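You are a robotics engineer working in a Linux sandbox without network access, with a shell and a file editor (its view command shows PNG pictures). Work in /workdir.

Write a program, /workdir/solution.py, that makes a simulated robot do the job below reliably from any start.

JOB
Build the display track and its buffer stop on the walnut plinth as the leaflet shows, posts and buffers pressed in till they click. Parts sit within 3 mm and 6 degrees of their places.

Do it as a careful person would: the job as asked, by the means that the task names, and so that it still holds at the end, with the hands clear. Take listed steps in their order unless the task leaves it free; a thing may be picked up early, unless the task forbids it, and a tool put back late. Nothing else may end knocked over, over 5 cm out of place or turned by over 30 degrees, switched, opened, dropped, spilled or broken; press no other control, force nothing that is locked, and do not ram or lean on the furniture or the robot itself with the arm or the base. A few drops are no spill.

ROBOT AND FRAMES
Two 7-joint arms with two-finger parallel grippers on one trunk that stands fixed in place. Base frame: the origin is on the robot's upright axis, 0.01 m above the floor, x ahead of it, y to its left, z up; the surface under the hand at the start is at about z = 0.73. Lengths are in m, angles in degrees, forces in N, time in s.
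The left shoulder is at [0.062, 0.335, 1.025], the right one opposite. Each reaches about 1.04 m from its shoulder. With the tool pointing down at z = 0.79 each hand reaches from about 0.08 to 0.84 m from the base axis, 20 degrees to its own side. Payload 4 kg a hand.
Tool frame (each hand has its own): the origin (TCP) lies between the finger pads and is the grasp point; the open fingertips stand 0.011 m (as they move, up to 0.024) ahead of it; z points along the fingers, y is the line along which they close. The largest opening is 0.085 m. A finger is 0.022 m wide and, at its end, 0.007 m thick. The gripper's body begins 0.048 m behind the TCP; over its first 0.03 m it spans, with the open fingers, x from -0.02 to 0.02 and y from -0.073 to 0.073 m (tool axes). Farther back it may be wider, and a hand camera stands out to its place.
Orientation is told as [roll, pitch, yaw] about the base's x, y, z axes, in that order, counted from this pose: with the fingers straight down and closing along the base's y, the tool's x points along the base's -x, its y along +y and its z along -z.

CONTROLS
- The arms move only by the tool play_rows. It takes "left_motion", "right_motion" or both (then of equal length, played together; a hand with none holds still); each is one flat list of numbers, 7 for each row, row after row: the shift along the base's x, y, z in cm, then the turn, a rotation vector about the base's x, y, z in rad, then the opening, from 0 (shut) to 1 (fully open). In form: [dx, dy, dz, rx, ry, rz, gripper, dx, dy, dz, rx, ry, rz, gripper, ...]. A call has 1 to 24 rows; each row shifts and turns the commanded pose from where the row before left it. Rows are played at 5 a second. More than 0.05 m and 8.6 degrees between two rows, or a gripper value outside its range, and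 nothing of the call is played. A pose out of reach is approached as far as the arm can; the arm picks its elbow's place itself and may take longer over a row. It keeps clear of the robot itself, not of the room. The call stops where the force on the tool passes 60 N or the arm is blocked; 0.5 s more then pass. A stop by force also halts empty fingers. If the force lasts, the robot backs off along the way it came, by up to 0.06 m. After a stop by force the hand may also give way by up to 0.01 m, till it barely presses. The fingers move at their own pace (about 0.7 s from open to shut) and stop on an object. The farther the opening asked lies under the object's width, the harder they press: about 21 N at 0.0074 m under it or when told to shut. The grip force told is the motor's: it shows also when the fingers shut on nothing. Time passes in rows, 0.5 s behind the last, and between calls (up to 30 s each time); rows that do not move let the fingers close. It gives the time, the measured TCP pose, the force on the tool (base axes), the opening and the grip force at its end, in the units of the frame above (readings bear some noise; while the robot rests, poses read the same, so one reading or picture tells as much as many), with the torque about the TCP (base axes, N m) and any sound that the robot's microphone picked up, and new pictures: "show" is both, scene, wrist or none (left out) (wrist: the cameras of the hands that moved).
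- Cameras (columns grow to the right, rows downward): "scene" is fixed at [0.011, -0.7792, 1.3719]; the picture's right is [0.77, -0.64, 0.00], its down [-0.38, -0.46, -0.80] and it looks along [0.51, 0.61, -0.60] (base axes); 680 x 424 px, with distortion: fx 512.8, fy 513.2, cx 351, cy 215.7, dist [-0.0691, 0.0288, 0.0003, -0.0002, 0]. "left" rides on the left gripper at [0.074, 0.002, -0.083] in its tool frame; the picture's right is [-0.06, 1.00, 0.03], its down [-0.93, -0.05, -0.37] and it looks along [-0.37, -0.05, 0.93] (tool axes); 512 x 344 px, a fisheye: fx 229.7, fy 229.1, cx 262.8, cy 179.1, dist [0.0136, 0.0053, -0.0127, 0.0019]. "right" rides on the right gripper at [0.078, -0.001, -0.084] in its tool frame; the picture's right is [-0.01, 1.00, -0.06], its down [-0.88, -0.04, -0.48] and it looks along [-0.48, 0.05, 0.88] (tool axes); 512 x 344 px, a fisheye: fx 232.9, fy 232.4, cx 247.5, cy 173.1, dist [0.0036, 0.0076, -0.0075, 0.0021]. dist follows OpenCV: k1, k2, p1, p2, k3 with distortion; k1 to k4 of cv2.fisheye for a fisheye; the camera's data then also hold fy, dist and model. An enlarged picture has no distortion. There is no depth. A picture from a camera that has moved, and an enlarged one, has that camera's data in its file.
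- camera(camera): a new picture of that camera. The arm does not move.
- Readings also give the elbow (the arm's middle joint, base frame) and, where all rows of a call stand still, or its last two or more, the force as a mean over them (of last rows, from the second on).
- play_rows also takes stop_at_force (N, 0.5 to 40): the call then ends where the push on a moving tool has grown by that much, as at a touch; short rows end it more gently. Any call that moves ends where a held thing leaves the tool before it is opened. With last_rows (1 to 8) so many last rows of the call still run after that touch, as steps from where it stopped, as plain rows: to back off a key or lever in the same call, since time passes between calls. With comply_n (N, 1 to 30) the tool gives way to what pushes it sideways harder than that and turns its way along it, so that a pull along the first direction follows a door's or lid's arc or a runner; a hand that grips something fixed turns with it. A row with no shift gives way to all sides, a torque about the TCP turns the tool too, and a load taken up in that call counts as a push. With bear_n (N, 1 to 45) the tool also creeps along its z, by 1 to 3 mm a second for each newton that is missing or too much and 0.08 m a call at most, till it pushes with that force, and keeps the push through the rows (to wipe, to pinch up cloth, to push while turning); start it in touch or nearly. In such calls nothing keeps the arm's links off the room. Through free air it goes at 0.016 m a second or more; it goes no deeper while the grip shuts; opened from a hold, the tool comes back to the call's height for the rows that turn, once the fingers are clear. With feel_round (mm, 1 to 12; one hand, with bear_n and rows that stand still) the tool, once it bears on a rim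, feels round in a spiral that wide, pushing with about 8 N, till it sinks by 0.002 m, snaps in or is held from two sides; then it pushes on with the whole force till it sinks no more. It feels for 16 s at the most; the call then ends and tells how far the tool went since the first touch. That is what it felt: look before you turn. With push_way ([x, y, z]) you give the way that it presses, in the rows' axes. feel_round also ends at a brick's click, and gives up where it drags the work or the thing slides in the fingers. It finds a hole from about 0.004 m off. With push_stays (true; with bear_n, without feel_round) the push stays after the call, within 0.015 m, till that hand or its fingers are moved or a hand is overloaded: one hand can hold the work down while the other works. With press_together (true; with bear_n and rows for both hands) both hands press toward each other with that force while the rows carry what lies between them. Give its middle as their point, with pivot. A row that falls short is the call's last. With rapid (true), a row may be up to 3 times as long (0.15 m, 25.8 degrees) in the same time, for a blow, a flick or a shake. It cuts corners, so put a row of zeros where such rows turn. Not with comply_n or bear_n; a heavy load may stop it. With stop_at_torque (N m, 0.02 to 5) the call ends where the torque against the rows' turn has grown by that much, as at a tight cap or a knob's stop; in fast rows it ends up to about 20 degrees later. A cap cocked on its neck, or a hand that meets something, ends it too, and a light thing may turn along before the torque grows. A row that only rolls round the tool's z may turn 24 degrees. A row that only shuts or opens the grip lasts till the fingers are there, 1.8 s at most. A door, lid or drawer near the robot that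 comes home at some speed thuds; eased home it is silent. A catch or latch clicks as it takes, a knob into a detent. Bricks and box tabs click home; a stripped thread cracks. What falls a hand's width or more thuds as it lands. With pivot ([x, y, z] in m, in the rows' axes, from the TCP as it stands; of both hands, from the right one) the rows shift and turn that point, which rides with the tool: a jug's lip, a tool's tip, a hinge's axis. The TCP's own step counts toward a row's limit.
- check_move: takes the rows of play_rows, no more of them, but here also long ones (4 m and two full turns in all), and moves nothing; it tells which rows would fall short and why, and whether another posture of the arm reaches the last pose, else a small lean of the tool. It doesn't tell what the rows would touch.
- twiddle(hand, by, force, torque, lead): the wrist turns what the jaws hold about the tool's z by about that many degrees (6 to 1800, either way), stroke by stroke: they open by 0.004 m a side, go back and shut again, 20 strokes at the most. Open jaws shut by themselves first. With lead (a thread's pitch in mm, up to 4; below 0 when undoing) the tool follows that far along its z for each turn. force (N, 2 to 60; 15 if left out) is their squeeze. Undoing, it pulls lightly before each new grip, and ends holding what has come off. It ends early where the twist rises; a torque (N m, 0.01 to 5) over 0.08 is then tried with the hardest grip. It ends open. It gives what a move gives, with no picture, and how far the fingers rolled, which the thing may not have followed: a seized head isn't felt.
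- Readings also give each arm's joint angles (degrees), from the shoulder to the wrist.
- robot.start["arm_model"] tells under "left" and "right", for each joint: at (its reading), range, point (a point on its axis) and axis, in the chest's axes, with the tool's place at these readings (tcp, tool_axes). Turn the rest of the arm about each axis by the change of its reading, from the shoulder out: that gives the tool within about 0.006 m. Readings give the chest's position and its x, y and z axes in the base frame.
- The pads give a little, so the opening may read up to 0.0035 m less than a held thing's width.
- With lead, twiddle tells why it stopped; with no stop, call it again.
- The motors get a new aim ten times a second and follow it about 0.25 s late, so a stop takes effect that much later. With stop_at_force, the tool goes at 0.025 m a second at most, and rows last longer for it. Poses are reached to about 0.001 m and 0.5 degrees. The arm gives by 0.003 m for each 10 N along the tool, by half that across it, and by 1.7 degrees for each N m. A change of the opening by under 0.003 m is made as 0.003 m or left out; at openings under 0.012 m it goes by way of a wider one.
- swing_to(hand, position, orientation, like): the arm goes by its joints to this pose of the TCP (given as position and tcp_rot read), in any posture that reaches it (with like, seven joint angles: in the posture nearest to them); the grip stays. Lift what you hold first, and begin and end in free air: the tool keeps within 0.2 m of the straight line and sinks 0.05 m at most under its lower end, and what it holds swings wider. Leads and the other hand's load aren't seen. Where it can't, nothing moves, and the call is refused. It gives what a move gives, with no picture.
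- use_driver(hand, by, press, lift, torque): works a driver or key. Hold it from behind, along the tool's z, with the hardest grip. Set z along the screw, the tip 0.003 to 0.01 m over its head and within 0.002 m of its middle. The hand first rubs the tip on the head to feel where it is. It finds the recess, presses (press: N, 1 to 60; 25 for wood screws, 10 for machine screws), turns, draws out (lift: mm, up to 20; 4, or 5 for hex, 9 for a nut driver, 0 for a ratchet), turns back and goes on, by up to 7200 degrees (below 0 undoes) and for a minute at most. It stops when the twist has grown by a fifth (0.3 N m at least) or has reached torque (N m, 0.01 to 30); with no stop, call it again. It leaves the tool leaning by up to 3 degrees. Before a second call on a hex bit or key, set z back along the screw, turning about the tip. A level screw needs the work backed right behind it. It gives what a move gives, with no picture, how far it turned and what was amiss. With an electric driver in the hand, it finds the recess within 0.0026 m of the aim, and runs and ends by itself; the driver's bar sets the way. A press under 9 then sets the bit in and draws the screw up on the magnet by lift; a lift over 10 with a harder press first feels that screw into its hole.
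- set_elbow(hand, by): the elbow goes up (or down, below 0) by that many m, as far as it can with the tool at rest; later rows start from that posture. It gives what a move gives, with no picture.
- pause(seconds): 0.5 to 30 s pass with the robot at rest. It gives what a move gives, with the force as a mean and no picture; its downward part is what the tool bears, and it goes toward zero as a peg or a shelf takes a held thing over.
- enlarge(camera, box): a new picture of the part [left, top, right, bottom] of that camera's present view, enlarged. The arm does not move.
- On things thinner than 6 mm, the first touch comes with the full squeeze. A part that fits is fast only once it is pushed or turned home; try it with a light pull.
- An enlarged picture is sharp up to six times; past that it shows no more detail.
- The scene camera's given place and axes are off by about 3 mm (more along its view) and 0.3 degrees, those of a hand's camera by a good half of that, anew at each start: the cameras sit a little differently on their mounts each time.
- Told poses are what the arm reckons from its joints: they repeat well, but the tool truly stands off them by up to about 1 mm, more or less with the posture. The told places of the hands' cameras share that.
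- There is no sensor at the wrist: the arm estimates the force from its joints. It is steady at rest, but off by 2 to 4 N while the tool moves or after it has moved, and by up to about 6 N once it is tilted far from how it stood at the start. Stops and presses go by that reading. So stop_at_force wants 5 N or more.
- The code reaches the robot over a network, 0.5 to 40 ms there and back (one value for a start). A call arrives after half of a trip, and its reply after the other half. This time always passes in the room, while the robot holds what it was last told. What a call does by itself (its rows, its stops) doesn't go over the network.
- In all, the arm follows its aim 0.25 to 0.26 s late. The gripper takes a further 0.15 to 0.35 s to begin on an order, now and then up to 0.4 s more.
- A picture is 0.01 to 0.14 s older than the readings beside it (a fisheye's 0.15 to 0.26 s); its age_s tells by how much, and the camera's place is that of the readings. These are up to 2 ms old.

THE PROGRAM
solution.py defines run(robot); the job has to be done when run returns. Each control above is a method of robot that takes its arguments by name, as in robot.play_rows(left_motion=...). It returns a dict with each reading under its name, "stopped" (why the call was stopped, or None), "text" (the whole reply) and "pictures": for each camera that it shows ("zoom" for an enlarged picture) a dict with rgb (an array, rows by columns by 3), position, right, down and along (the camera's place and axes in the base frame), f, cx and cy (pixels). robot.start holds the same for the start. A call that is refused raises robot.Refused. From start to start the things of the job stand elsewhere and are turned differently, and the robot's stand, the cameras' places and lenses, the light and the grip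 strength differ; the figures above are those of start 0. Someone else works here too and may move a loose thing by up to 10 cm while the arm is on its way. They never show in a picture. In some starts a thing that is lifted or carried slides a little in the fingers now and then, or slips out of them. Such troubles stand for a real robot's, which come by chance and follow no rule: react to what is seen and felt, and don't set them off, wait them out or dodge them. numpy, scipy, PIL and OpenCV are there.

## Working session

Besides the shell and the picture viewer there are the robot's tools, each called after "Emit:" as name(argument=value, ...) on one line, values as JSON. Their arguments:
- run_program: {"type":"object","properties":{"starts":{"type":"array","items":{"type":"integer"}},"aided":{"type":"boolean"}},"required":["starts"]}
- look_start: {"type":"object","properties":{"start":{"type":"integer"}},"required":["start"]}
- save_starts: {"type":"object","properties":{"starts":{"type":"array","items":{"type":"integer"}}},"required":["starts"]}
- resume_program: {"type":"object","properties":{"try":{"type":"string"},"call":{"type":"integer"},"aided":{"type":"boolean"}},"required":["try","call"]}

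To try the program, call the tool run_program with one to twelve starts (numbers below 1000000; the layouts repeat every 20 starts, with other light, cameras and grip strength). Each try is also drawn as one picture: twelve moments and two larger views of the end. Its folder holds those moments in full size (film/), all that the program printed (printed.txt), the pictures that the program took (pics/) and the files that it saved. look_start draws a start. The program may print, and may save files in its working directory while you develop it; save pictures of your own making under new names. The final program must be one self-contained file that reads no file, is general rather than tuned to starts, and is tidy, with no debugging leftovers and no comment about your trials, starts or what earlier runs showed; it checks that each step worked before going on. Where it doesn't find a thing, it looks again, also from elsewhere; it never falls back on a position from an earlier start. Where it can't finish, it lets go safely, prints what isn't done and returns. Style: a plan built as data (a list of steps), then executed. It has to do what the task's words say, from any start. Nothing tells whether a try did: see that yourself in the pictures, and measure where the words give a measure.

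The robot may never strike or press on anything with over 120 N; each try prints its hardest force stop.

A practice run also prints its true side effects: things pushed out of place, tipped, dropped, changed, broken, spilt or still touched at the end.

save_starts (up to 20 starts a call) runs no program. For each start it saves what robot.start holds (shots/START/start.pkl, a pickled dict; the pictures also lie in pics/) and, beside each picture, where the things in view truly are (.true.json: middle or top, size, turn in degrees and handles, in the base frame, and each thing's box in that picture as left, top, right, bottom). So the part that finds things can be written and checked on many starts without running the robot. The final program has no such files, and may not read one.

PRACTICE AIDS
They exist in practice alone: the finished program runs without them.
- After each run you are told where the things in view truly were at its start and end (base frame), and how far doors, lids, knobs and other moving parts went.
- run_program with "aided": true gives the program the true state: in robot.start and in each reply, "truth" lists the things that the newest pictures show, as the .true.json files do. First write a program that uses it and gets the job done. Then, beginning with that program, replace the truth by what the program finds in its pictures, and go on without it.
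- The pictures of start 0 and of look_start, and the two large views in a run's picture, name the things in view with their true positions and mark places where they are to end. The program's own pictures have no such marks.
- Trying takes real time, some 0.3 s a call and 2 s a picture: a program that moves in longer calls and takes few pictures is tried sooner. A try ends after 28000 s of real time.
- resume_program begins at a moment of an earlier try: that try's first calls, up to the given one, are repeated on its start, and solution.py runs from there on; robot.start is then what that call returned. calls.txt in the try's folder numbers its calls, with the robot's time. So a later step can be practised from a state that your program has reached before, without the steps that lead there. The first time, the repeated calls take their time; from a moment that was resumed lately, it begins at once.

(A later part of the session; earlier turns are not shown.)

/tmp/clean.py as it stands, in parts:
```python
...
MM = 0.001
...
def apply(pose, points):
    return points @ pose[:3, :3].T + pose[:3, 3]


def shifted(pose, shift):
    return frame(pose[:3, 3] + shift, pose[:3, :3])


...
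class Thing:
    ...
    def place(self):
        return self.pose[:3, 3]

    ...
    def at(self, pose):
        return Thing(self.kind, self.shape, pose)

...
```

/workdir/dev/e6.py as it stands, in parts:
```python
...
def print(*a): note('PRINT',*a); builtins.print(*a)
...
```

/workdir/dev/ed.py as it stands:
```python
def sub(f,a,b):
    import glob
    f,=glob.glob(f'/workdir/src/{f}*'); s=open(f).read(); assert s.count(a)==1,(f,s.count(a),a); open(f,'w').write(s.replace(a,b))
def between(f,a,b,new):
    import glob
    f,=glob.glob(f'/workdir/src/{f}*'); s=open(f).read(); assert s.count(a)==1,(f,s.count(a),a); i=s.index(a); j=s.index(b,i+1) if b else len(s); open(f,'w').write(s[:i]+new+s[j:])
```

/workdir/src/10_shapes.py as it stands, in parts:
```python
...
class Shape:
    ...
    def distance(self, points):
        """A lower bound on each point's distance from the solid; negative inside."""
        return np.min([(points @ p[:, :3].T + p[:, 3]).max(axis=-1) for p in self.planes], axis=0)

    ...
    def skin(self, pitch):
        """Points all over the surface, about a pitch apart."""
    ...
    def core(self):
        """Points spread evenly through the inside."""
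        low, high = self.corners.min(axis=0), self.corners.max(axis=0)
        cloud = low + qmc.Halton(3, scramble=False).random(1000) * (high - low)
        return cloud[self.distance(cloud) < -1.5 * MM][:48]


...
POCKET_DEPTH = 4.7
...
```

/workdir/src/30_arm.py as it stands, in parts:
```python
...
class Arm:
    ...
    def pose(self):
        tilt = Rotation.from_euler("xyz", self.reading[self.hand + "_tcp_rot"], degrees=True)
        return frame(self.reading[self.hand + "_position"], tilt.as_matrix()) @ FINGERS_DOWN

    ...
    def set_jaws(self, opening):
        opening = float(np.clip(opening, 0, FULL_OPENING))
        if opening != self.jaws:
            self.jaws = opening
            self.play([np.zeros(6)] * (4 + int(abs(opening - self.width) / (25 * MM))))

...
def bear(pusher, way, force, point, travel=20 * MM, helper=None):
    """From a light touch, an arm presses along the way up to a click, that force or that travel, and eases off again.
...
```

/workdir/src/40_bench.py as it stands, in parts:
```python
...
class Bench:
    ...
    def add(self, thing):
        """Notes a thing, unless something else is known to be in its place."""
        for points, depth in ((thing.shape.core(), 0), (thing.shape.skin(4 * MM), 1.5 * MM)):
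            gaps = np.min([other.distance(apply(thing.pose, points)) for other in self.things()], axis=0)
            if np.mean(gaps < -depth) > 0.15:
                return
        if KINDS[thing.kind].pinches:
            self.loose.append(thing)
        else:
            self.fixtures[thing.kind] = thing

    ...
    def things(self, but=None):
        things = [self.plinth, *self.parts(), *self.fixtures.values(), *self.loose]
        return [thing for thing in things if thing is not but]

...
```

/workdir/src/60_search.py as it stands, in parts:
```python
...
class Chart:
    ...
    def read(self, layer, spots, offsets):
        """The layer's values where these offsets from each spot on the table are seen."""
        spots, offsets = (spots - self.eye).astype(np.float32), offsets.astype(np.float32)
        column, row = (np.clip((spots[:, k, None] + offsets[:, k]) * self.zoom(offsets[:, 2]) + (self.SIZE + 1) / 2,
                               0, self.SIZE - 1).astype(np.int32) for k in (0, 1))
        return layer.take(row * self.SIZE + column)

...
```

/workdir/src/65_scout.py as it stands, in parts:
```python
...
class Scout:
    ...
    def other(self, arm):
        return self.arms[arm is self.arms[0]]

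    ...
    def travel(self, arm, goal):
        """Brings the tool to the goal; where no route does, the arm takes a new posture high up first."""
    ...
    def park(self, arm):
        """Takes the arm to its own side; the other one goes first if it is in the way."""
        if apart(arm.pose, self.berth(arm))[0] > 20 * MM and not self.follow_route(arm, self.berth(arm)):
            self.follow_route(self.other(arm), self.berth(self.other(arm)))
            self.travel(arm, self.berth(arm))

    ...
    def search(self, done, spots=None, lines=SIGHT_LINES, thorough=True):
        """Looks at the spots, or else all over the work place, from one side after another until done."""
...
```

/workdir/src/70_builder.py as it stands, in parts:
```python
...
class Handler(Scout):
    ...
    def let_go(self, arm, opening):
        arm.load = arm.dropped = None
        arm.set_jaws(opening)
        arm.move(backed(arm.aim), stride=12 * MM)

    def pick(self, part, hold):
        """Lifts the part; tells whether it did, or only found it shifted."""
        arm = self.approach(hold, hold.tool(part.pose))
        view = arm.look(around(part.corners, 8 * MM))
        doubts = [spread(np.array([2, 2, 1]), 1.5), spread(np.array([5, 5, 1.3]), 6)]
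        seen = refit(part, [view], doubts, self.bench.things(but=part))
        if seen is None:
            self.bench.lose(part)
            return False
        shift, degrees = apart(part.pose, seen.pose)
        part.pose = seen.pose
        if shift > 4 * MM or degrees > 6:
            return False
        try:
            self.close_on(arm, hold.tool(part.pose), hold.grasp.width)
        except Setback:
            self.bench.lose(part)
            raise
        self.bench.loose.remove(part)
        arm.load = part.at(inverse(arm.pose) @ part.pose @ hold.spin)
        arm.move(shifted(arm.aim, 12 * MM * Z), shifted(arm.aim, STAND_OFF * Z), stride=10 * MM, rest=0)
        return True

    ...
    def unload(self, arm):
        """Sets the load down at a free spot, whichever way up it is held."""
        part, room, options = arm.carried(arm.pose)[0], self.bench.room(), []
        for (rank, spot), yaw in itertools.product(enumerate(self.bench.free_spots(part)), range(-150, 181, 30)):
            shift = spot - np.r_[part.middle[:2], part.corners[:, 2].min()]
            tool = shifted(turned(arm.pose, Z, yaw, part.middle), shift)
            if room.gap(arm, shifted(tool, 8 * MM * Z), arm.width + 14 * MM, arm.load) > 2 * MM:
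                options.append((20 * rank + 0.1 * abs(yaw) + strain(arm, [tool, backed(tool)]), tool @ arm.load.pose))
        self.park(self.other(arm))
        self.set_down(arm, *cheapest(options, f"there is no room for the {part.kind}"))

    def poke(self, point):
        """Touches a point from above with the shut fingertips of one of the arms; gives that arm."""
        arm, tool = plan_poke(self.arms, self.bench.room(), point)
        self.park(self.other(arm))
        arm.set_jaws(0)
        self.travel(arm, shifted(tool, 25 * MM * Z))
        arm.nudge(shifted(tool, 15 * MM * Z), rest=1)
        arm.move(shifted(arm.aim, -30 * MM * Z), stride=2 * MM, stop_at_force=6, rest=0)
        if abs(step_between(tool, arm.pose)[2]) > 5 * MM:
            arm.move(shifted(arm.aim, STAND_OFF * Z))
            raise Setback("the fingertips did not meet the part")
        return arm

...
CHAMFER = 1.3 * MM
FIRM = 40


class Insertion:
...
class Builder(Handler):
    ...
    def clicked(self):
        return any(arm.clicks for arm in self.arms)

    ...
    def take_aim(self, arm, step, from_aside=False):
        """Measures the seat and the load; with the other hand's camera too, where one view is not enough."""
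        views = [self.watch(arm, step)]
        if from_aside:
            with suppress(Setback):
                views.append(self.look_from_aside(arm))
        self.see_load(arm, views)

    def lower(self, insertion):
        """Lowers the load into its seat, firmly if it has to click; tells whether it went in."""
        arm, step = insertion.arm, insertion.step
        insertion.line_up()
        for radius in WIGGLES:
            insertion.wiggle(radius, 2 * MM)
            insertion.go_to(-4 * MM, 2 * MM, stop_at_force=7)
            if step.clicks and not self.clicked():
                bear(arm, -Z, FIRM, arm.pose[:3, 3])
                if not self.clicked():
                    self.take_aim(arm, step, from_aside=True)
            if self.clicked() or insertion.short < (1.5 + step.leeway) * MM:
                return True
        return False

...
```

```bash
cd /workdir && grep -n "thud" runs/070_start162/trace.txt | cut -c1-250; awk '/STEP post 2 call 286/{q=1} q' runs/070_start162/trace.txt | grep -v "^bear\|^lined\|^missing" | head -120 | cut -c1-200
```

```text
477:  #381 t528 r n6 d[0. 0. 0.]  -> [ 613.7 -255.3  987.9] F[ 0.3  1.6 -0.3] w85.2 g0.0 J7 83.4 | heard: thud, thud, thud, thud
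STEP post 2 call 286 state 9 cpu 72 rss 334 missing {}
PLAN post at [ 700.57 -174.4   794.68] up [-0.  0.  1.] right lean 0 c0 -> right lean 0 c0  
  #288 t426 l n17 d[-234.    425.4    54.14]  -> [319.4 501.3 988.3] F[-0.4  0.4 -1.5] w84.8 g0.2 J7 85.6 | 
  #289 t428 r n4 d[0. 0. 0.]  -> [676.8  -3.5 871.7] F[-0.6 -0.1  0.8] w26.4 g0.0 J7 -100.1 | 
  #291 t430 r n8 d[  24.66 -172.64   -4.09]  -> [ 701.2 -176.1  868. ] F[0.1 0.2 1.2] w26.4 g0.1 J7 -73.6 | 
  fit71 post 0.64 moved [ 0.35 -0.11 -0.19] [ 0.33 -0.2  -0.29]
  #293 t431 r n2 d[ -0.01  -0.66 -15.2 ]  -> [ 701.  -176.4  852.2] F[-0.5  0.4  0.9] w26.4 g0.1 J7 -73.3 | 
  #294 t433 r n1 d[  0.48  -0.32 -29.78] {'stop_at_force': 8} -> [ 701.5 -177.1  822. ] F[ 0.7 -0.2 -0.1] w26.4 g0.1 J7 -72.8 | 
  #295 t435 r n5 d[0. 0. 0.]  -> [ 701.5 -177.2  822. ] F[1.1 0.6 0. ] w12.4 g32.7 J7 -72.3 | 
  #296 t436 r n6 d[ 0.  0. 45.]  -> [ 702.1 -176.8  868.5] F[-0.3  0.1  0.9] w12.4 g33.2 J7 -73.4 | 
  #298 t442 r n24 d[-130.4   153.47   -8.63]  -> [570.8 -22.8 858.4] F[-0.5  1.6  0.4] w12.4 g33.2 J7 63.9 | 
  #299 t443 r n1 d[0. 0. 0.]  -> [570.9 -22.8 858.4] F[-0.5  1.6  0.4] w12.4 g32.8 J7 63.9 | 
  fit72 work 0.75 moved [ 0.49  0.4  -0.25] [ 0.08  0.04 -0.04]
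  fit73 post 0.66 moved [ 0.54  0.4  -0.51] [ 0.2  -0.03 -0.04]
  #301 t444 r n4 d[ -0.04   0.54 -16.88]  -> [571.4 -22.9 841.6] F[-0.3  1.6  0.4] w12.4 g32.9 J7 63.7 | 
  fit74 work 0.72 moved [ 0.76 -0.08 -0.27] [ 0.1   0.04 -0.01]
  #304 t448 l n17 d[ 138.83 -467.38  -31.95]  -> [459.4  33.1 956.4] F[-0.3  0.8 -3.4] w84.8 g0.2 J7 95.2 | 
  fit75 work 0.65 moved [-1.5  -0.48 -2.38] [-0.19  0.05  0.01]
  fit76 post 0.51 moved [-0.13  0.12  1.57] [-0.03  0.02  0.05]
  fit77 post 0.52 moved [-0.18  0.13  1.67] [-0.04  0.06  0.02]
  fit78 post 0.52 moved [-0.17  0.13  1.67] [-0.03  0.05  0.02]
  #306 t450 r n2 d[ 1.05 -0.45 -3.24]  -> [571.6 -22.5 838. ] F[-1.7 -0.4  0.6] w12.4 g33.0 J7 63.9 | 
  #307 t451 r n2 d[ 0.97 -0.43 -1.65]  -> [572.6 -23.8 836.4] F[-2.1  1.5  1.6] w12.4 g32.1 J7 63.6 | 
  #308 t452 r n8 d[  0.01  -0.02 -15.39] {'stop_at_force': 7} -> [573.1 -22.8 835.5] F[-1.5  0.8  1.2] w12.4 g32.7 J7 63.6 | stopped in row 5 (right hand): FORCE's line, as far along as the tool got
  #309 t453 r n1 d[ 0.   0.  -1.4]  -> [573.3 -22.8 835.5] F[-1.6  0.6  3.2] w12.4 g32.6 J7 63.7 | 
  #310 t454 r n1 d[-0.23  0.   -1.61]  -> [573.2 -22.9 835.4] F[-1.9  1.2  6.3] w12.4 g33.1 J7 63.7 | 
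  #311 t454 r n1 d[-0.15  0.11 -1.84]  -> [573.2 -22.8 835.5] F[-2.  -0.6  9. ] w12.4 g32.6 J7 63.6 | 
  #312 t455 r n1 d[-0.17  0.02 -2.13]  -> [573.1 -22.8 835.4] F[-2.6  0.  11.8] w12.4 g32.7 J7 63.6 | 
  #313 t456 r n1 d[-0.08  0.02 -2.43]  -> [573.5 -22.8 835.4] F[-2.5  0.  14.6] w12.4 g32.8 J7 63.8 | 
  #314 t456 r n1 d[-0.56  0.02 -2.8 ]  -> [573.5 -22.8 835.4] F[-3.2 -1.3 19. ] w12.4 g32.6 J7 63.7 | 
  #315 t457 r n1 d[-0.64  0.03 -3.21]  -> [573.6 -22.8 835.4] F[-4.3 -2.2 23.4] w12.4 g32.9 J7 63.7 | 
  #316 t458 r n1 d[-0.85  0.03 -3.7 ]  -> [573.9 -22.4 835.8] F[-4.3 -3.2 29.7] w12.4 g32.8 J7 63.6 | 
  #317 t459 r n1 d[-1.32 -0.43 -4.31]  -> [573.5 -22.5 835.1] F[-4.9 -3.  34.3] w12.4 g32.9 J7 63.4 | 
  #318 t460 r n1 d[-1.06 -0.37 -4.85]  -> [573.2 -22.3 830.9] F[-2.  -2.1 34.1] w12.4 g32.4 J7 63.1 | 
  #319 t460 r n1 d[-0.9  -0.65 -4.95]  -> [573.1 -22.3 826.3] F[-0.7 -1.2 34.8] w12.4 g32.9 J7 63.4 | 
  #320 t461 r n1 d[-0.93 -0.79 -5.01]  -> [573.3 -21.9 821.2] F[ 0.3  0.2 33.6] w12.4 g32.4 J7 63.3 | 
  #321 t462 r n1 d[-1.29 -1.36 -4.99]  -> [573.4 -21.9 817.2] F[ 2.2  1.5 34. ] w12.4 g33.4 J7 63.6 | 
  #322 t462 r n1 d[-1.51 -1.55 -5.14]  -> [573.4 -22.  812.9] F[ 3.7  3.1 33.3] w12.4 g33.1 J7 63.4 | 
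  #323 t464 r n7 d[ 9.69  4.92 25.76]  -> [572.3 -23.3 811. ] F[-1.8  2.5 -2.4] w12.4 g32.4 J7 63.6 | 
  #324 t465 r n2 d[0. 0. 0.]  -> [573.6 -23.3 813.2] F[0.1 0.9 0.3] w12.4 g32.7 J7 63.5 | 
  fit79 work 0.73 moved [-0.42  0.1  -0.35] [ 0.09 -0.03  0.24]
  fit80 work 0.58 moved [-0.56 -1.19 -1.87] [-0.07 -0.01 -0.05]
  fit81 post 0.33 moved [-0.34 -0.02  1.38] [0.69 0.08 0.05]
  fit82 post 0.34 moved [-0.32 -0.13  1.51] [0.51 0.04 0.04]
  fit83 post 0.34 moved [-0.32 -0.09  1.5 ] [0.56 0.04 0.04]
  #327 t466 r n1 d[0. 0. 0.]  -> [573.5 -23.3 813.1] F[0.  0.9 0.3] w12.4 g32.9 J7 63.5 | 
caught the post sits askew in the fingers
  #328 t468 r n4 d[0. 0. 0.]  -> [573.5 -23.3 813.1] F[0.1 0.9 0.6] w19.2 g0.1 J7 63.5 | 
  #329 t470 r n6 d[-0.22 -0.12 45.  ]  -> [572.9 -23.4 858.3] F[0.  1.1 0.9] w19.2 g0.0 J7 63.9 | 
  fit84 work 0.74 moved [ 0.02 -0.4  -0.24] [ 0.02 -0.02  0.04]
  fit85 post 0.51 moved [ 0.01 -0.22 -0.74] [-0.63  0.67 -0.14]
  fit86 post 0.53 moved [-0.   -0.74 -1.43] [-0.76  0.74 -0.18]
  fit87 post 0.47 moved [ 0.08  0.35 -1.13] [-0.82  0.46 -0.11]
  fit88 post 0.64 moved [ 0.13 -0.73  6.28] [ 0.35  0.89 -0.22]
  fit89 post 0.30 moved [ 0.07 -0.22  0.63] [ 0.21  0.83 -0.12]
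  fit90 post 0.65 moved [ 0.13 -0.71  4.36] [ 0.33  0.88 -0.22]
  fit91 post 0.56 moved [ 0.18 -1.07  1.43] [-0.19  0.79 -0.2 ]
  fit92 post 0.65 moved [ 0.13 -0.69  2.46] [ 0.3   0.87 -0.21]
  fit93 post 0.64 moved [ 0.17 -0.65  0.55] [ 0.28  0.84 -0.18]
  fit94 post 0.65 moved [ 0.13 -0.66  0.55] [ 0.27  0.88 -0.21]
seen post 2 [0.71 0.   8.46] [-0.8   0.46 -0.21] short 8.5 off 1.7
  #332 t475 l n17 d[-139.4   466.9    31.94]  -> [319.6 499.3 987.6] F[ 1.   0.6 -1.4] w84.8 g0.1 J7 92.2 | 
  #333 t477 r n4 d[0. 0. 0.]  -> [572.7 -23.6 858. ] F[0.  2.2 0.9] w12.4 g32.9 J7 63.9 | 
  #335 t478 r n4 d[ 1.2  -3.96 37.2 ]  -> [574.1 -28.2 895.2] F[0.  0.9 0.2] w12.4 g32.2 J7 68.5 | 
  #336 t479 r n2 d[ -0.2    0.64 -10.  ]  -> [573.9 -26.9 885.2] F[0.5 0.8 0.5] w12.4 g32.5 J7 68.2 | 
  #337 t483 r n16 d[  0.   0. -30.] {'stop_at_force': 6} -> [573.8 -26.6 858.3] F[-0.9  0.9  1.5] w12.4 g33.0 J7 67.8 | stopped in row 16 (right hand): FORCE's line, as far along as the tool got
  #338 t484 r n4 d[ 0.  0. 45.]  -> [573.4 -26.7 903.8] F[-0.5  1.6  0.5] w12.4 g32.4 J7 68.3 | 
PRINT post 2: the fingertips did not meet the part
  #339 t485 l n1 d[0. 0. 0.]  -> [319.9 499.4 987.6] F[ 1.   0.6 -1.4] w84.8 g0.0 J7 92.2 | 
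  #340 t486 r n1 d[0. 0. 0.]  -> [573.4 -26.8 903.5] F[-0.6  1.6  0.6] w12.4 g32.5 J7 68.3 | 
  #342 t490 r n18 d[-253.4  -473.2    84.84]  -> [ 320.8 -500.6  988. ] F[-0.2  2.7 -0.7] w12.4 g32.8 J7 122.5 | 
  #344 t494 l n15 d[ 300.67 -311.68   18.82]  -> [ 619.9  186.9 1005.6] F[ 0.5  0.1 -1.8] w84.8 g0.1 J7 59.0 | 
  fit95 work 0.57 moved [ 0.19 -0.35  0.28] [-0.09  0.04 -0.01]
STEP post 2 call 345 state 10 cpu 75 rss 334 missing {}
  #347 t496 l n7 d[ -29.26 -146.55  -47.52]  -> [590.4  40.9 958.9] F[ 0.5  0.9 -3.1] w84.8 g0.1 J7 45.0 | 
  fit96 work 0.52 moved [ 0.06  0.26 -0.2 ] [ 0.17 -0.04  0.01]
  fit97 work 0.52 moved [ 0.1   0.25 -0.2 ] [ 0.18 -0.04 -0.02]
  fit98 post 0.05 moved [-0.79 -0.09  0.22] [ 0.18 -0.98  0.12]
  fit99 post 0.07 moved [-2.52 -1.82 -0.21] [ 0.71  0.71 -0.26]
  fit100 post 0.05 moved [-0.72 -0.17  0.18] [ 0.2  -0.8   0.04]
  fit101 post 0.07 moved [-2.38 -1.97 -0.18] [ 0.84  0.91 -0.25]
  fit102 post 0.05 moved [-0.64 -0.17  0.15] [ 0.15 -0.62  0.04]
  fit103 post 0.07 moved [-2.27 -1.69 -0.12] [ 0.52  0.97 -0.26]
  fit104 post 0.05 moved [-0.47 -0.01  0.13] [ 0.09 -0.54  0.07]
  fit105 post 0.08 moved [-2.63 -0.05  0.61] [ 0.31 -0.51  0.7 ]
  fit106 post 0.05 moved [-0.23  0.09  0.1 ] [ 0.12 -0.49  0.13]
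  fit107 post 0.08 moved [-2.52 -0.01  0.39] [ 0.49 -0.33  0.66]
seen post 2 [-0.49 -2.47  8.39] [0.42 0.42 0.66] short 8.4 off 3.3
  #350 t499 l n10 d[-69.02 -10.73 -57.15]  -> [521.7  30.6 902.1] F[ 1.2  2.2 -2.4] w84.8 g0.0 J7 19.3 | 
  fit108 work 0.65 moved [-1.03 -0.77 -0.59] [ 0.05 -0.18 -0.06]
  fit109 post 0.04 moved [-0.2  -0.13 -0.65] [ 0.04 -0.46  0.06]
  fit110 post 0.05 moved [-2.51  4.97  2.05] [-0.3   0.91  0.12]
  fit111 post 0.04 moved [-0.32 -0.09  0.14] [ 0.11 -0.01 -0.03]
  fit112 post 0.09 moved [-0.41 -6.29  5.32] [-0.05  1.72 -0.36]
  fit113 post 0.05 moved [ 0.19 -0.08  0.65] [ 0.01 -0.14 -0.01]
  fit114 post 0.09 moved [-0.37 -6.28  3.33] [-0.04  1.69 -0.37]
  fit115 post 0.05 moved [-0.28 -0.09  0.6 ] [-0.03  0.49 -0.14]
  fit116 post 0.10 moved [-0.39 -6.29  1.36] [-0.05  1.71 -0.36]
  fit117 post 0.07 moved [-0.81 -0.16  0.95] [ 0.1  -0.62  0.18]
  fit118 post 0.10 moved [-0.42 -6.3  -0.6 ] [-0.09  1.74 -0.35]
seen post 2 [ 6.09 -1.64  7.39] [-1.72  0.25 -0.35] short 7.4 off 6.5
PRINT post 2: the post is not in its seat
  #352 t500 l n1 d[0. 0. 0.]  -> [521.8  30.7 901.9] F[ 1.2  2.2 -2.3] w84.8 g0.1 J7 19.4 | 
  #353 t501 r n1 d[0. 0. 0.]  -> [ 321.  -500.4  987.9] F[ 0.3  0.2 -0.1] w12.4 g32.5 J7 122.5 | 
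  #355 t504 l n10 d[ 97.98 156.16 104.18]  -> [ 619.3  186.4 1005.4] F[ 0.6  0.6 -1.9] w84.8 g0.0 J7 58.6 | 
  fit119 work 0.77 moved [ 0.97 -0.06  0.34] [-0.12  0.07  0.04]
STEP post 2 call 356 state 11 cpu 76 rss 334 missing {'post': 1}
  #358 t506 l n7 d[ -25.6  -147.73  -20.89]  -> [594.1  38.9 984.6] F[-0.4 -0.5 -0.6] w84.8 g0.3 J7 46.2 | 
  #363 t509 l n9 d[-69.49  36.08 -48.13]  -> [524.4  75.5 935.8] F[ 0.7  0.  -3.8] w84.8 g0.1 J7 57.8 | 
  #369 t515 l n9 d[  -4.89 -131.18   26.89]  -> [519.4 -56.1 963.1] F[-0.5  0.1 -1.8] w84.8 g0.0 J7 24.6 | 
  #374 t518 l n9 d[  7.57 225.69  21.41]  -> [527.3 170.4 984.8] F[ 1.2 -1.  -1.3] w84.8 g0.0 J7 53.4 | 
  #378 t521 l n14 d[-207.3   329.6     3.54]  -> [319.3 500.1 987.8] F[ 1.8 -0.4 -1.6] w84.8 g0.0 J7 101.9 | 
  #380 t525 r n14 d[293.29 244.88  -0.43]  -> [ 613.7 -255.2  988.2] F[ 0.2  1.6 -0.4] w12.4 g32.7 J7 83.4 | 
  #381 t528 r n6 d[0. 0. 0.]  -> [ 613.7 -255.3  987.9] F[ 0.3  1.6 -0.3] w85.2 g0.0 J7 83.4 | heard: thud, thud, thud, thud
J post slot0 score 0.61 at [ 635.8  -322.21  773.21] up [1. 0. 0.] n0
FOUND state 12
PLAN post at [ 635.8  -322.21  773.21] up [1. 0. 0.] right lean 0 c38 -> left lean 0 c1 MEET [570.53 -31.63 802.42] 
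  #388 t538 r n6 d[0. 0. 0.]  -> [ 613.7 -255.3  987.9] F[ 0.3  1.7 -0.2] w21.6 g0.1 J7 83.4 | 
  #390 t543 r n22 d[  13.79  -54.12 -155.83]  -> [ 628.  -309.8  832.3] F[-1.7  0.7 -0.2] w21.6 g0.1 J7 -41.0 | 
  fit120 post 0.58 moved [-0.67 -0.58 -0.  ] [-0.05  0.48  0.17]
```

```bash
cd /workdir && python3 - <<'E'
import glob,re
rows=[]
for d in sorted(glob.glob('runs/0[4-7]*_start*')):
    try: L=open(d+'/trace.txt').read().split('\n')
    except: continue
    for i,l in enumerate(L):
        if l.startswith('STEP post'):
            seg=[]
            for m in L[i+1:]:
                if m.startswith('STEP'): break
                seg.append(m)
            lined=[float(m.split()[1]) for m in seg if m.startswith('lined')]
            miss=[float(m.split()[1]) for m in seg if m.startswith('missing')]
            if not lined or not miss: continue
            depth=lined[1]-2
            k=[j for j,m in enumerate(seg) if m.startswith('missing')][0]
            prof=[]
            for m in seg[k+1:]:
                if m.startswith('bear'):
                    z=float(re.search(r'\[(.*?)\]',m)[1].split()[2]); p=re.search(r'push (\S+)',m)
                    if p: prof.append('%.1f@%.0f'%(depth-miss[0]-z,float(p[1])))
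                elif 'snap' in m: prof.append('*')
                elif m.startswith(('missing','seen','caught')): break
            if prof: print(d[5:],l.split()[2],'sunk %.1f'%(depth-miss[0]),len(miss),' '.join(prof))
E
```

```text
052_start122 1 sunk 2.5 1 *
052_start122 2 sunk 2.3 1 *
052_start124 1 sunk 1.3 1 *
052_start124 2 sunk 1.3 1 *
052_start125 1 sunk 4.6 1 *
052_start125 2 sunk 3.4 1 *
052_start126 1 sunk 3.0 1 *
052_start126 2 sunk 0.6 1 *
052_start127 1 sunk 3.1 1 *
052_start127 2 sunk 3.8 1 *
057_start128 2 sunk 4.7 1 *
057_start129 1 sunk 1.5 1 *
057_start129 2 sunk -0.7 1 *
057_start130 1 sunk 3.4 1 *
057_start130 2 sunk 0.7 1 *
057_start131 1 sunk 3.1 1 *
057_start131 2 sunk 3.3 1 *
057_start132 1 sunk 2.6 1 *
057_start135 1 sunk 1.4 1 *
057_start135 2 sunk -0.3 1 *
058_start133 1 sunk -0.8 1 *
058_start133 2 sunk 3.3 1 *
058_start134 1 sunk 0.9 1 *
058_start134 2 sunk 0.6 1 *
058_start136 1 sunk 0.4 1 *
058_start136 2 sunk 0.3 1 *
058_start137 1 sunk -1.9 1 *
058_start137 2 sunk 1.1 1 *
058_start138 1 sunk 0.4 1 *
058_start138 2 sunk 0.6 1 *
058_start139 1 sunk 1.1 1 *
058_start139 2 sunk 1.5 1 *
058_start140 1 sunk 2.1 1 *
058_start140 2 sunk 3.1 1 *
058_start143 1 sunk 1.2 1 *
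058_start143 2 sunk 2.3 1 *
061_start141 1 sunk 2.5 1 *
061_start141 2 sunk 1.0 1 *
061_start142 1 sunk 0.0 1 *
061_start142 2 sunk 1.3 1 *
061_start144 1 sunk 2.1 1 *
061_start144 2 sunk 1.5 1 *
061_start145 1 sunk 6.1 1 *
061_start145 2 sunk 5.5 1 *
061_start146 1 sunk 2.9 1 *
061_start146 2 sunk 2.8 1 *
061_start147 1 sunk 2.4 1 *
061_start147 2 sunk 1.2 1 *
061_start148 1 sunk 0.3 1 *
061_start148 2 sunk 1.9 1 *
061_start149 1 sunk 2.0 1 *
061_start149 2 sunk 2.3 1 *
066_start150 1 sunk 3.9 1 *
066_start150 2 sunk 3.1 1 *
066_start151 1 sunk 0.5 1 *
066_start151 2 sunk 0.4 1 *
066_start152 1 sunk 2.7 1 *
066_start152 2 sunk 2.3 1 *
066_start153 1 sunk 2.4 1 *
066_start153 2 sunk 1.6 1 *
066_start154 1 sunk 3.1 1 *
066_start154 2 sunk 0.3 1 *
066_start155 1 sunk 1.7 1 *
066_start155 2 sunk 1.7 1 *
066_start156 1 sunk 0.8 1 *
066_start156 2 sunk 1.2 1 *
066_start158 1 sunk 2.0 1 *
066_start158 2 sunk 3.9 1 *
066_start159 1 sunk 0.2 1 *
066_start159 2 sunk 0.8 1 *
070_start157 1 sunk -0.3 1 -0.4@0 -0.2@4 -0.2@6 1.1@8 1.4@10 2.6@13 3.0@15 * 7.3@14
070_start157 2 sunk 1.2 1 1.2@2 1.3@6 2.1@6 2.4@10 2.6@12 3.6@14 4.2@19 * 8.5@17
070_start160 1 sunk 2.1 1 2.1@4 2.1@7 3.5@8 3.9@8 4.7@12 * 8.7@10
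070_start160 2 sunk 3.0 1 3.0@2 3.0@7 3.5@10 4.3@14 4.9@17 * 8.4@15
070_start161 1 sunk 3.8 1 3.8@-1 3.8@3 3.8@7 3.9@10 * 6.8@10
070_start161 2 sunk 2.7 1 2.7@-2 2.7@3 3.1@6 3.9@8 * 7.3@5
070_start162 1 sunk 1.3 1 1.3@1 1.3@3 1.3@6 1.4@8 2.1@10 2.6@13 2.9@16 4.0@19 * 7.7@20
070_start162 2 sunk -1.1 1 -1.1@3 -1.0@6 -1.1@8 -1.0@11 -1.0@14 -1.0@18 -1.0@23 -1.4@29 -0.7@34 3.5@34 8.1@34 13.2@33 17.2@33 21.5@33
070_start162 2 sunk -0.0 1 -0.0@2 -0.0@5 -0.0@8 0.1@11 3.1@10 3.1@14 3.3@17 3.7@21 5.6@21 * 8.5@24
070_start163 1 sunk 2.1 1 2.1@3 2.1@6 2.1@9 2.6@11 3.4@13 4.3@14 * 7.3@15
070_start163 2 sunk -0.0 1 -0.0@2 0.1@6 0.1@8 0.1@11 3.1@10 3.1@13 3.5@17 4.1@22 * 8.5@20
070_start164 1 sunk 2.0 1 2.0@3 2.0@6 2.0@8 2.1@12 2.8@14 2.8@18 3.5@20 4.5@24 6.0@29 * 8.1@30
070_start164 2 sunk 1.2 1 1.2@2 1.2@4 1.2@7 1.6@10 2.2@12 2.7@16 3.2@21 4.5@24 * 7.0@24
070_start165 1 sunk -0.7 1 -0.7@3 -0.7@6 -0.6@8 1.4@8 2.3@10 2.6@12 3.5@14 * 7.0@15
070_start165 2 sunk 2.1 1 2.1@2 2.1@5 2.1@7 2.6@10 3.8@12 4.3@16 * 7.9@14
```

```bash
cd /workdir && python3 - <<'E'
exec(open('dev/ed.py').read())
sub('70','''            if step.clicks and not self.clicked():
                bear(arm, -Z, FIRM, arm.pose[:3, 3])
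                if not self.clicked():
                    self.take_aim(arm, step, from_aside=True)
''','''            for force, least in PRESSES:
                if step.clicks and not self.clicked() and insertion.sunk > least:
                    bear(arm, -Z, force, arm.pose[:3, 3], insertion.short)
            if step.clicks and not self.clicked():
                self.take_aim(arm, step, from_aside=True)
''')
sub('70','''"""Lowers the load into its seat, firmly if it has to click; tells whether it went in."""''','''"""Lowers the load into its seat; tells whether it went in. One that clicks is pressed firmly once it has entered."""''')
sub('70','FIRM = 40\n','FIRM = 40\nPRESSES = [(18, -np.inf), (FIRM, CHAMFER)]\n')
sub('70','''    def pick(self, part, hold):''','''    def shut(self, arm):
        """Shuts the empty jaws; farther back, if a part still stands between them."""
        opening = arm.jaws
        arm.set_jaws(0)
        if arm.width > 3 * MM:
            self.let_go(arm, opening)
            arm.set_jaws(0)

    def pick(self, part, hold):''')
sub('70','''        self.park(self.other(arm))
        arm.set_jaws(0)
        self.travel(arm, shifted(tool, 25''','''        self.park(self.other(arm))
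        self.shut(arm)
        self.travel(arm, shifted(tool, 25''')
sub('70','''        arm.set_jaws(0)
        tool = plan_brace''','''        self.shut(arm)
        tool = plan_brace''')
sub('40','''        """Notes a thing, unless something else is known to be in its place."""
        for points, depth in ((thing.shape.core(), 0), (thing.shape.skin(4 * MM), 1.5 * MM)):
            gaps = np.min([other.distance(apply(thing.pose, points)) for other in self.things()], axis=0)
''','''        """Notes a thing, unless something else is known to be in its place. A sleeper may have dropped into a pocket."""
        under = self.plinth.at(shifted(self.plinth.pose, -POCKET_DEPTH * MM * Z * (thing.kind == "sleeper")))
        others = [under, *self.things(but=self.plinth)]
        for points, depth in ((thing.shape.core(), 0), (thing.shape.skin(4 * MM), 1.5 * MM)):
            gaps = np.min([other.distance(apply(thing.pose, points)) for other in others], axis=0)
''')
E
awk '/STEP lantern/{q=1} q' runs/070_start165/trace.txt | grep -v "^bear\|^lined\|^missing" | head -100 | cut -c1-190
```

```text
STEP lantern call 816 state 25 cpu 272 rss 317 missing {}
PLAN lantern at [715.56 -74.82 756.  ] up [-0.  0.  1.] right lean 0 c6 -> right lean 0 c0  
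  #818 t1184 l n19 d[-207.    500.2   100.64]  -> [319.5 499.6 978.2] F[-1.3 -1.3  0.1] w0.0 g19.5 J7 150.9 | 
  #819 t1186 r n5 d[0. 0. 0.]  -> [ 320.4 -499.8  977.5] F[0.8 0.6 0.2] w26.9 g0.0 J7 68.9 | 
  #821 t1191 r n24 d[ 394.95  424.77 -158.42]  -> [716.4 -75.  817.9] F[-1.   1.4 -0.7] w26.9 g0.0 J7 -107.4 | 
  #822 t1192 r n1 d[0. 0. 0.]  -> [716.2 -75.1 818.9] F[-0.9  0.9 -0.4] w26.9 g0.1 J7 -107.4 | 
  fit165 lantern 0.78 moved [-2.18 -1.87  0.5 ] [-0.36 -0.33 -0.  ]
  #824 t1193 r n2 d[ -2.46  -1.46 -14.5 ]  -> [713.9 -75.9 805. ] F[-0.8  1.4 -0.6] w26.9 g0.0 J7 -108.3 | 
  #825 t1195 r n1 d[ -0.74  -0.68 -30.43] {'stop_at_force': 8} -> [712.2 -76.1 773. ] F[ 0.3  0.  -0.7] w26.9 g0.1 J7 -108.3 | 
  #826 t1197 r n5 d[0. 0. 0.]  -> [712.3 -76.1 773.3] F[ 0.3 -0.1 -0.7] w13.1 g24.1 J7 -108.3 | 
  #827 t1198 r n6 d[ 0.  0. 45.]  -> [712.6 -76.4 819.6] F[0.2 0.4 0. ] w13.1 g23.2 J7 -107.3 | 
  #829 t1202 r n24 d[-137.83   89.38   64.  ]  -> [640.5 -29.5 870.1] F[0.9 0.  0.6] w0.0 g19.1 J7 -40.6 | heard: thud stopped in row 15 (right hand): the held thing left the tool; the comma
PRINT lantern: the lantern slipped out of the fingers
  #830 t1202 l n1 d[0. 0. 0.]  -> [319.6 499.5 978.1] F[-1.3 -1.5  1.1] w0.0 g19.0 J7 150.9 | 
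  #831 t1203 r n1 d[0. 0. 0.]  -> [640.5 -29.6 869.9] F[1.2 0.2 0.8] w0.0 g19.0 J7 -40.6 | 
  #832 t1205 r n4 d[0. 0. 0.]  -> [640.5 -29.6 869.9] F[1.1 0.2 0.8] w12.2 g0.0 J7 -40.6 | 
  #834 t1210 r n20 d[-320.5  -470.4   108.34]  -> [ 319.9 -499.1  978.6] F[-0.5  0.9 -0.7] w12.2 g0.0 J7 79.1 | 
  #836 t1213 l n14 d[ 243.34 -306.9    16.35]  -> [563.1 191.9 995.1] F[-1.8 -1.  -0.4] w0.0 g19.5 J7 108.7 | 
  #837 t1216 l n7 d[0. 0. 0.]  -> [563.  191.9 995.2] F[-1.9 -1.  -0.4] w85.1 g0.1 J7 108.7 | 
  fit166 work 0.74 moved [ 0.22 -1.22 -0.11] [-0.04  0.17  0.01]
STEP lantern call 838 state 26 cpu 285 rss 317 missing {'lantern': 1}
  #840 t1218 l n8 d[  64.24 -161.74  -17.21]  -> [627.8  29.8 977.8] F[-1.5  1.   0.8] w85.1 g0.0 J7 56.7 | 
J lantern slot0 score 0.77 at [643.85 -75.92 744.7 ] up [1.   0.   0.01] n0
FOUND state 27
PLAN none ['[648.9  -68.38 744.65] [  0.48 -89.68  55.73]']
  #845 t1253 l n19 d[-307.8   470.2     0.44]  -> [319.5 501.  977.7] F[-1.3  0.8 -1.1] w85.1 g0.1 J7 150.6 | 
  #846 t1255 r n5 d[0. 0. 0.]  -> [ 320.2 -498.9  978.6] F[-0.8  0.9 -0.6] w49.9 g0.1 J7 79.0 | 
  #848 t1260 r n19 d[ 325.04  430.85 -170.74]  -> [644.2 -69.2 808.2] F[-0.3  1.2  0.1] w49.9 g0.0 J7 32.1 | 
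  #849 t1261 r n2 d[  0.  -0. -15.]  -> [644.6 -69.1 793.3] F[0.  0.3 0.4] w49.9 g0.0 J7 31.8 | 
  #850 t1262 r n1 d[  0.64   1.05 -30.44] {'stop_at_force': 8} -> [644.7 -68.  762.3] F[0.  0.2 0.3] w49.9 g0.0 J7 31.3 | 
  #851 t1264 r n8 d[-28.32   9.9    1.  ] {'stop_at_force': 12} -> [616.3 -57.7 764. ] F[0.5 0.3 0.2] w49.9 g0.1 J7 26.7 | 
  #852 t1266 r n6 d[ 0.  0. 45.]  -> [616.9 -58.  809.5] F[0.9 0.2 0.4] w49.9 g0.0 J7 27.7 | 
  #854 t1268 r n8 d[ 17.84 -71.04 166.78]  -> [ 634.8 -128.3  976.3] F[0.6 1.1 0.5] w49.9 g0.1 J7 22.1 | 
  #855 t1271 r n5 d[0. 0. 0.]  -> [ 634.8 -128.3  976.3] F[0.6 1.  0.5] w84.8 g0.0 J7 22.1 | 
J lantern slot0 score 0.75 at [630.81 -71.64 744.84] up [ 1.  0. -0.] n0
FOUND state 28
PLAN lantern at [630.81 -71.64 744.84] up [ 1.  0. -0.] left lean 17 c71 -> left lean 0 c35  STOP [472.46 -74.32 750.93] [  0. -90.   0.]
  #861 t1305 r n17 d[-314.8  -371.7     1.94]  -> [ 319.9 -500.7  977.3] F[-0.1  0.1  1.2] w84.8 g0.1 J7 78.8 | 
  #862 t1308 l n6 d[0. 0. 0.]  -> [319.7 500.9 977.6] F[-1.8 -0.8 -0.4] w27.2 g0.1 J7 150.6 | 
  #864 t1313 l n24 d[ 289.46 -567.13 -163.2 ]  -> [608.9 -64.7 814.9] F[-1.   0.9  0.2] w27.2 g0.1 J7 106.7 | 
  fit167 lantern 0.82 moved [-0.14 -0.21  0.57] [-0.23  0.09 -0.1 ]
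  #866 t1314 l n2 d[  4.06  -1.46 -13.73]  -> [612.9 -66.6 801. ] F[-2.   0.7  0.4] w27.2 g0.2 J7 107.4 | 
  #867 t1316 l n1 d[  8.5   -4.24 -29.02] {'stop_at_force': 8} -> [620.7 -70.5 771.7] F[0.  0.3 1.8] w27.2 g0.0 J7 107.0 | 
  #868 t1318 l n5 d[0. 0. 0.]  -> [621.2 -71.2 774.5] F[0.2 0.7 2.9] w0.0 g14.6 J7 107.0 | 
  #869 t1320 l n5 d[0. 0. 0.]  -> [621.2 -71.2 772.5] F[-1.  -0.6  0.5] w26.9 g0.1 J7 107.1 | 
  #870 t1322 l n6 d[-12.28   4.72  43.03]  -> [608.9 -65.6 815.6] F[-0.4 -0.4 -1.9] w26.9 g0.1 J7 106.8 | 
PRINT lantern: the fingers did not get hold of the part
  #871 t1322 l n1 d[0. 0. 0.]  -> [608.9 -65.6 815.3] F[-0.2 -0.5 -1.9] w26.9 g0.0 J7 106.8 | 
  #872 t1323 r n1 d[0. 0. 0.]  -> [ 319.9 -500.7  977.3] F[0.2 0.3 1.6] w84.8 g0.1 J7 78.8 | 
  #874 t1326 l n14 d[-12.95 249.91 176.9 ]  -> [595.6 184.2 993.1] F[-1.  -1.3  0.3] w26.9 g0.0 J7 129.7 | 
  #875 t1329 l n6 d[0. 0. 0.]  -> [595.7 184.1 992.9] F[-1.  -1.2  0.2] w85.1 g0.0 J7 129.7 | 
  fit168 work 0.75 moved [-0.35  0.18 -0.03] [ 0.06  0.19 -0.02]
STEP lantern call 876 state 29 cpu 374 rss 317 missing {'lantern': 1}
  #878 t1332 l n11 d[  20.94 -197.    -14.91]  -> [616.6 -12.6 977.3] F[-0.8  0.8  0.6] w85.1 g0.1 J7 51.0 | 
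J lantern slot0 score 0.70 at [631.33 -72.57 745.06] up [ 1.  0. -0.] n0
FOUND state 30
PLAN lantern at [631.33 -72.57 745.06] up [ 1.  0. -0.] left lean 15 c54 -> left lean 15 c41  STOP [472.41 -74.07 750.93] [  0. -90.   0.]
  #883 t1346 l n6 d[0. 0. 0.]  -> [616.7 -12.5 977.5] F[-1.   1.   0.8] w18.9 g0.0 J7 51.0 | 
  #885 t1348 l n9 d[  20.38  -44.61 -161.81]  -> [637.4 -57.8 815.3] F[ 0.4 -0.2 -0.2] w18.9 g0.0 J7 102.5 | 
  fit169 lantern 0.83 moved [-0.33  0.41  0.39] [-0.12  0.04 -0.07]
  #887 t1349 l n2 d[ -1.64  -3.1  -14.11]  -> [635.4 -60.9 801.7] F[-0.9 -0.5  1.2] w18.9 g0.0 J7 103.0 | 
  #888 t1351 l n1 d[ -2.69  -6.63 -29.08] {'stop_at_force': 8} -> [632.4 -67.6 772.2] F[-0.8  0.6  2.1] w18.9 g0.0 J7 103.7 | 
  #889 t1353 l n4 d[0. 0. 0.]  -> [633.3 -67.6 777.1] F[-1.1  0.2  4.4] w0.0 g13.7 J7 103.6 | 
  #890 t1355 l n4 d[0. 0. 0.]  -> [633.3 -67.6 777.4] F[-0.8 -0.7 -1.3] w17.9 g0.1 J7 103.7 | 
  #891 t1357 l n6 d[ 4.1  10.98 43.45]  -> [637.  -56.4 816.3] F[-0.3 -0.4 -1.7] w17.9 g0.2 J7 103.3 | 
PRINT lantern: the fingers did not get hold of the part
  #892 t1358 l n1 d[0. 0. 0.]  -> [636.9 -56.4 816. ] F[-0.4 -0.3 -1.9] w17.9 g0.0 J7 103.3 | 
  #893 t1358 r n1 d[0. 0. 0.]  -> [ 319.9 -500.6  977.3] F[0.  0.6 1.1] w84.8 g0.1 J7 78.8 | 
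  #895 t1362 l n14 d[-41.3  240.9  176.27]  -> [595.6 184.4 992.2] F[-0.7  0.   1.6] w17.9 g0.1 J7 131.2 | 
  #896 t1364 l n6 d[0. 0. 0.]  -> [595.6 184.6 992. ] F[-0.6 -0.1  1.8] w85.1 g0.0 J7 131.2 | 
  fit170 work 0.74 moved [0.24 0.29 0.04] [0.05 0.19 0.02]
STEP lantern call 897 state 31 cpu 385 rss 317 missing {'lantern': 1}
  #899 t1368 l n11 d[  21.37 -197.81  -14.01]  -> [617.1 -13.4 977.7] F[-1.2  0.9  0.1] w85.1 g0.1 J7 51.3 | 
J lantern slot0 score 0.70 at [631.96 -74.02 745.12] up [1. 0. 0.] n0
FOUND state 32
PLAN none ['[634.96 -65.45 745.09] [  0.98 -89.86  69.72]']
  #905 t1402 l n20 d[-297.1   513.4     0.54]  -> [319.5 499.8 977.9] F[-0.2  0.4  0.7] w85.1 g0.1 J7 148.8 | 
  #906 t1405 r n5 d[0. 0. 0.]  -> [ 319.9 -500.7  977.3] F[-0.9  0.4  0.3] w49.9 g0.1 J7 78.8 | 
  #908 t1409 r n21 d[ 306.92  432.81 -169.  ]  -> [627.6 -67.3 808.3] F[-0.1  0.1  0.5] w49.9 g0.0 J7 -86.8 | 
  #909 t1410 r n2 d[  0.   0. -15.]  -> [628.  -67.3 793.6] F[-0.2  1.3 -0.3] w49.9 g0.0 J7 -86.9 | 
  #910 t1412 r n1 d[ -1.18  -0.59 -30.3 ] {'stop_at_force': 8} -> [626.6 -67.9 763.1] F[-0.3  0.4 -1.2] w49.9 g0.0 J7 -87.8 | 
  #911 t1414 r n8 d[17.33 24.49  1.  ] {'stop_at_force': 12} -> [644.1 -43.3 764.1] F[1.  0.6 0.1] w49.9 g0.0 J7 -87.2 | 
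  #912 t1416 r n6 d[ 0.  0. 45.]  -> [643.9 -43.6 809.4] F[0.5 1.1 0.6] w49.9 g0.1 J7 -86.4 | 
  #914 t1418 r n8 d[-48.66   3.54 167.72]  -> [595.5 -40.1 977.7] F[-0.4  0.8 -0.3] w49.9 g0.1 J7 -70.9 | 
  #915 t1420 r n5 d[0. 0. 0.]  -> [595.5 -40.1 977.7] F[-0.3  0.9 -0.3] w84.8 g0.0 J7 -70.9 | 
J lantern slot0 score 0.79 at [639.16 -70.56 744.79] up [ 1.    0.   -0.02] n0
FOUND state 33
PLAN lantern at [639.16 -70.56 744.79] up [ 1.    0.   -0.02] left lean 14 c54 -> left lean 15 c41  STOP [472.37 -73.84 750.93] [  0. -90.   0.]
  #921 t1436 r n18 d[-275.5  -459.9     0.54]  -> [ 319.9 -498.7  977.4] F[-0.1  0.4 -0.7] w84.8 g0.1 J7 80.4 | 
  #922 t1438 l n6 d[0. 0. 0.]  -> [319.8 499.4 978.1] F[-2.3  1.1  0.1] w18.2 g0.1 J7 148.7 | 
  #924 t1444 l n24 d[ 324.99 -555.55 -132.45]  -> [645.5 -57.4 845.8] F[-1.7  0.   0.8] w18.2 g0.0 J7 -76.2 | 
  #925 t1445 l n3 d[  0.   0. -30.]  -> [645.4 -56.9 814.5] F[-0.2 -0.6 -0.5] w18.2 g0.0 J7 -74.3 | 
  fit171 lantern 0.80 moved [-1.68  0.91  0.4 ] [-0.79  0.3   0.37]
  #927 t1446 l n2 d[ -2.74  -1.72 -14.2 ]  -> [642.5 -58.7 800.8] F[-1.3  0.6 -0.6] w18.2 g0.0 J7 -73.5 | 
  #928 t1448 l n1 d[ -3.22  -6.42 -28.33] {'stop_at_force': 8} -> [639.8 -64.9 772.1] F[-0.4 -1.   1.9] w18.2 g0.0 J7 -73.3 | 
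  #929 t1449 l n4 d[0. 0. 0.]  -> [640.4 -65.6 776.5] F[-1.1  0.6  6.1] w0.0 g19.2 J7 -73.2 | 
  #930 t1452 l n4 d[0. 0. 0.]  -> [640.3 -65.6 776.5] F[-0.8  0.1 -0.1] w17.9 g0.0 J7 -73.2 | 
  #931 t1453 l n6 d[ 4.16 10.87 43.47]  -> [644.  -54.2 816. ] F[-1.3  0.1 -0.5] w17.9 g0.0 J7 -73.6 | 
PRINT lantern: the fingers did not get hold of the part
  #932 t1454 l n1 d[0. 0. 0.]  -> [643.9 -54.2 815.7] F[-1.1  0.1 -0.5] w17.9 g0.0 J7 -73.6 | 
```

```bash
cd /workdir && ls runs/070_start165/ | grep -v "^f[0-9]"; ls runs/070_start165/film; awk '/STEP lantern call 937/{q=1} q' runs/070_start165/trace.txt | grep -v "^bear\|^lined\|^missing" | grep "^J\|^PLAN\|^STEP\|^PRINT\|FOUND\|'stop_at_force': 12\|left the tool\|NO ROUTE" | head -40 | cut -c1-190
```

```text
calls.txt
film
film.png
pics
printed.txt
seen.pkl
solution.py
states.pkl
trace.txt
00_0s.png
01_73s.png
02_106s.png
03_178s.png
04_250s.png
05_386s.png
06_609s.png
07_886s.png
08_1036s.png
09_1301s.png
10_1578s.png
11_1925s.png
STEP lantern call 937 state 34 cpu 450 rss 317 missing {'lantern': 1}
J lantern slot0 score 0.76 at [638.21 -73.86 744.23] up [1.   0.   0.01] n0
FOUND state 35
PLAN none ['[643.79 -66.7  744.17] [  0.28 -89.59  51.8 ]']
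  #951 t1511 r n8 d[18.55 23.58  1.  ] {'stop_at_force': 12} -> [651.4 -44.7 763.2] F[-0.1  0.8  0.4] w44.8 g0.1 J7 -86.1 | 
J lantern slot0 score 0.85 at [655.79 -56.27 744.52] up [ 1.    0.   -0.01] n0
FOUND state 36
PLAN lantern at [655.79 -56.27 744.52] up [ 1.    0.   -0.01] left lean 0 c21 -> left lean 0 c13  STOP [472.13 -72.73 750.93] [  0. -90.   0.]
J lantern slot0 score 0.70 at [462.6  -72.46 744.25] up [ 1. -0.  0.] n0
FOUND state 37
PLAN lantern at [462.6  -72.46 744.25] up [ 1. -0.  0.] left lean 45 c55 -> left lean 44 c50  
NO ROUTE left [538.9 -33.2 970.1] [ 178.3  -13.5 -149.8] [408.76 -72.57 796.2 ] [180.   -44.73   0.12]
  #1009 t1605 l n21 d[138.11 104.93  78.42]  -> [557.   17.5 886.6] F[-0.4 -1.8 -0.1] w0.0 g19.3 J7 -87.8 | stopped in row 17 (left hand): the held thing left the tool; the commanded pose is
PRINT lantern: the lantern slipped out of the fingers
STEP lantern call 1016 state 38 cpu 525 rss 317 missing {'lantern': 1}
J lantern slot0 score 0.35 at [545.75  25.33 765.77] up [0.98 0.   0.19] n0
J lantern slot2 score 0.43 at [543.66  18.4  765.7 ] up [1. 0. 0.] n0
J lantern slot0 score 0.40 at [544.56  31.96 774.13] up [-0.02 -0.08  1.  ] n0
J lantern slot0 score 0.38 at [544.06  17.74 766.18] up [ 0.89  0.02 -0.46] n0
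J lantern slot2 score 0.31 at [543.13  24.71 764.35] up [ 0.97  0.01 -0.23] n0
J lantern slot2 score 0.70 at [544.51  17.64 763.73] up [1. 0. 0.] n0
FOUND state 39
PLAN none ['[541.18   9.19 763.71] [  11.42  -89.88 -122.96]']
PRINT lantern: the lantern is wedged
STEP lantern call 1059 state 40 cpu 612 rss 333 missing {'lantern': 1}
J lantern slot0 score 0.42 at [545.3   29.27 764.93] up [ 0.96 -0.01  0.29] n0
J lantern slot0 score 0.34 at [533.83  18.41 786.22] up [1.   0.   0.06] n0
J lantern slot2 score 0.35 at [545.66  27.91 763.43] up [ 0.94 -0.01  0.34] n0
J lantern slot0 score 0.74 at [543.65  16.81 764.41] up [ 1.    0.   -0.01] n0
J lantern slot2 score 0.71 at [543.76  17.16 764.61] up [ 1.   -0.   -0.01] n0
FOUND state 41
PLAN none ['[540.34   8.75 764.66] [-179.86  -89.65   67.71]']
PRINT lantern: the lantern is wedged
STEP lantern call 1136 state 42 cpu 711 rss 370 missing {'lantern': 1}
J lantern slot0 score 0.31 at [546.15  24.34 775.02] up [-0.   -0.01  1.  ] n0
J lantern slot0 score 0.35 at [545.09  18.54 762.99] up [ 1.    0.   -0.01] n0
J lantern slot2 score 0.64 at [543.51  17.28 764.56] up [ 1. -0. -0.] n0
FOUND state 43
PLAN none ['[540.09   8.87 764.57] [-178.69  -89.92   66.59]']
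PRINT lantern: the lantern is wedged
```

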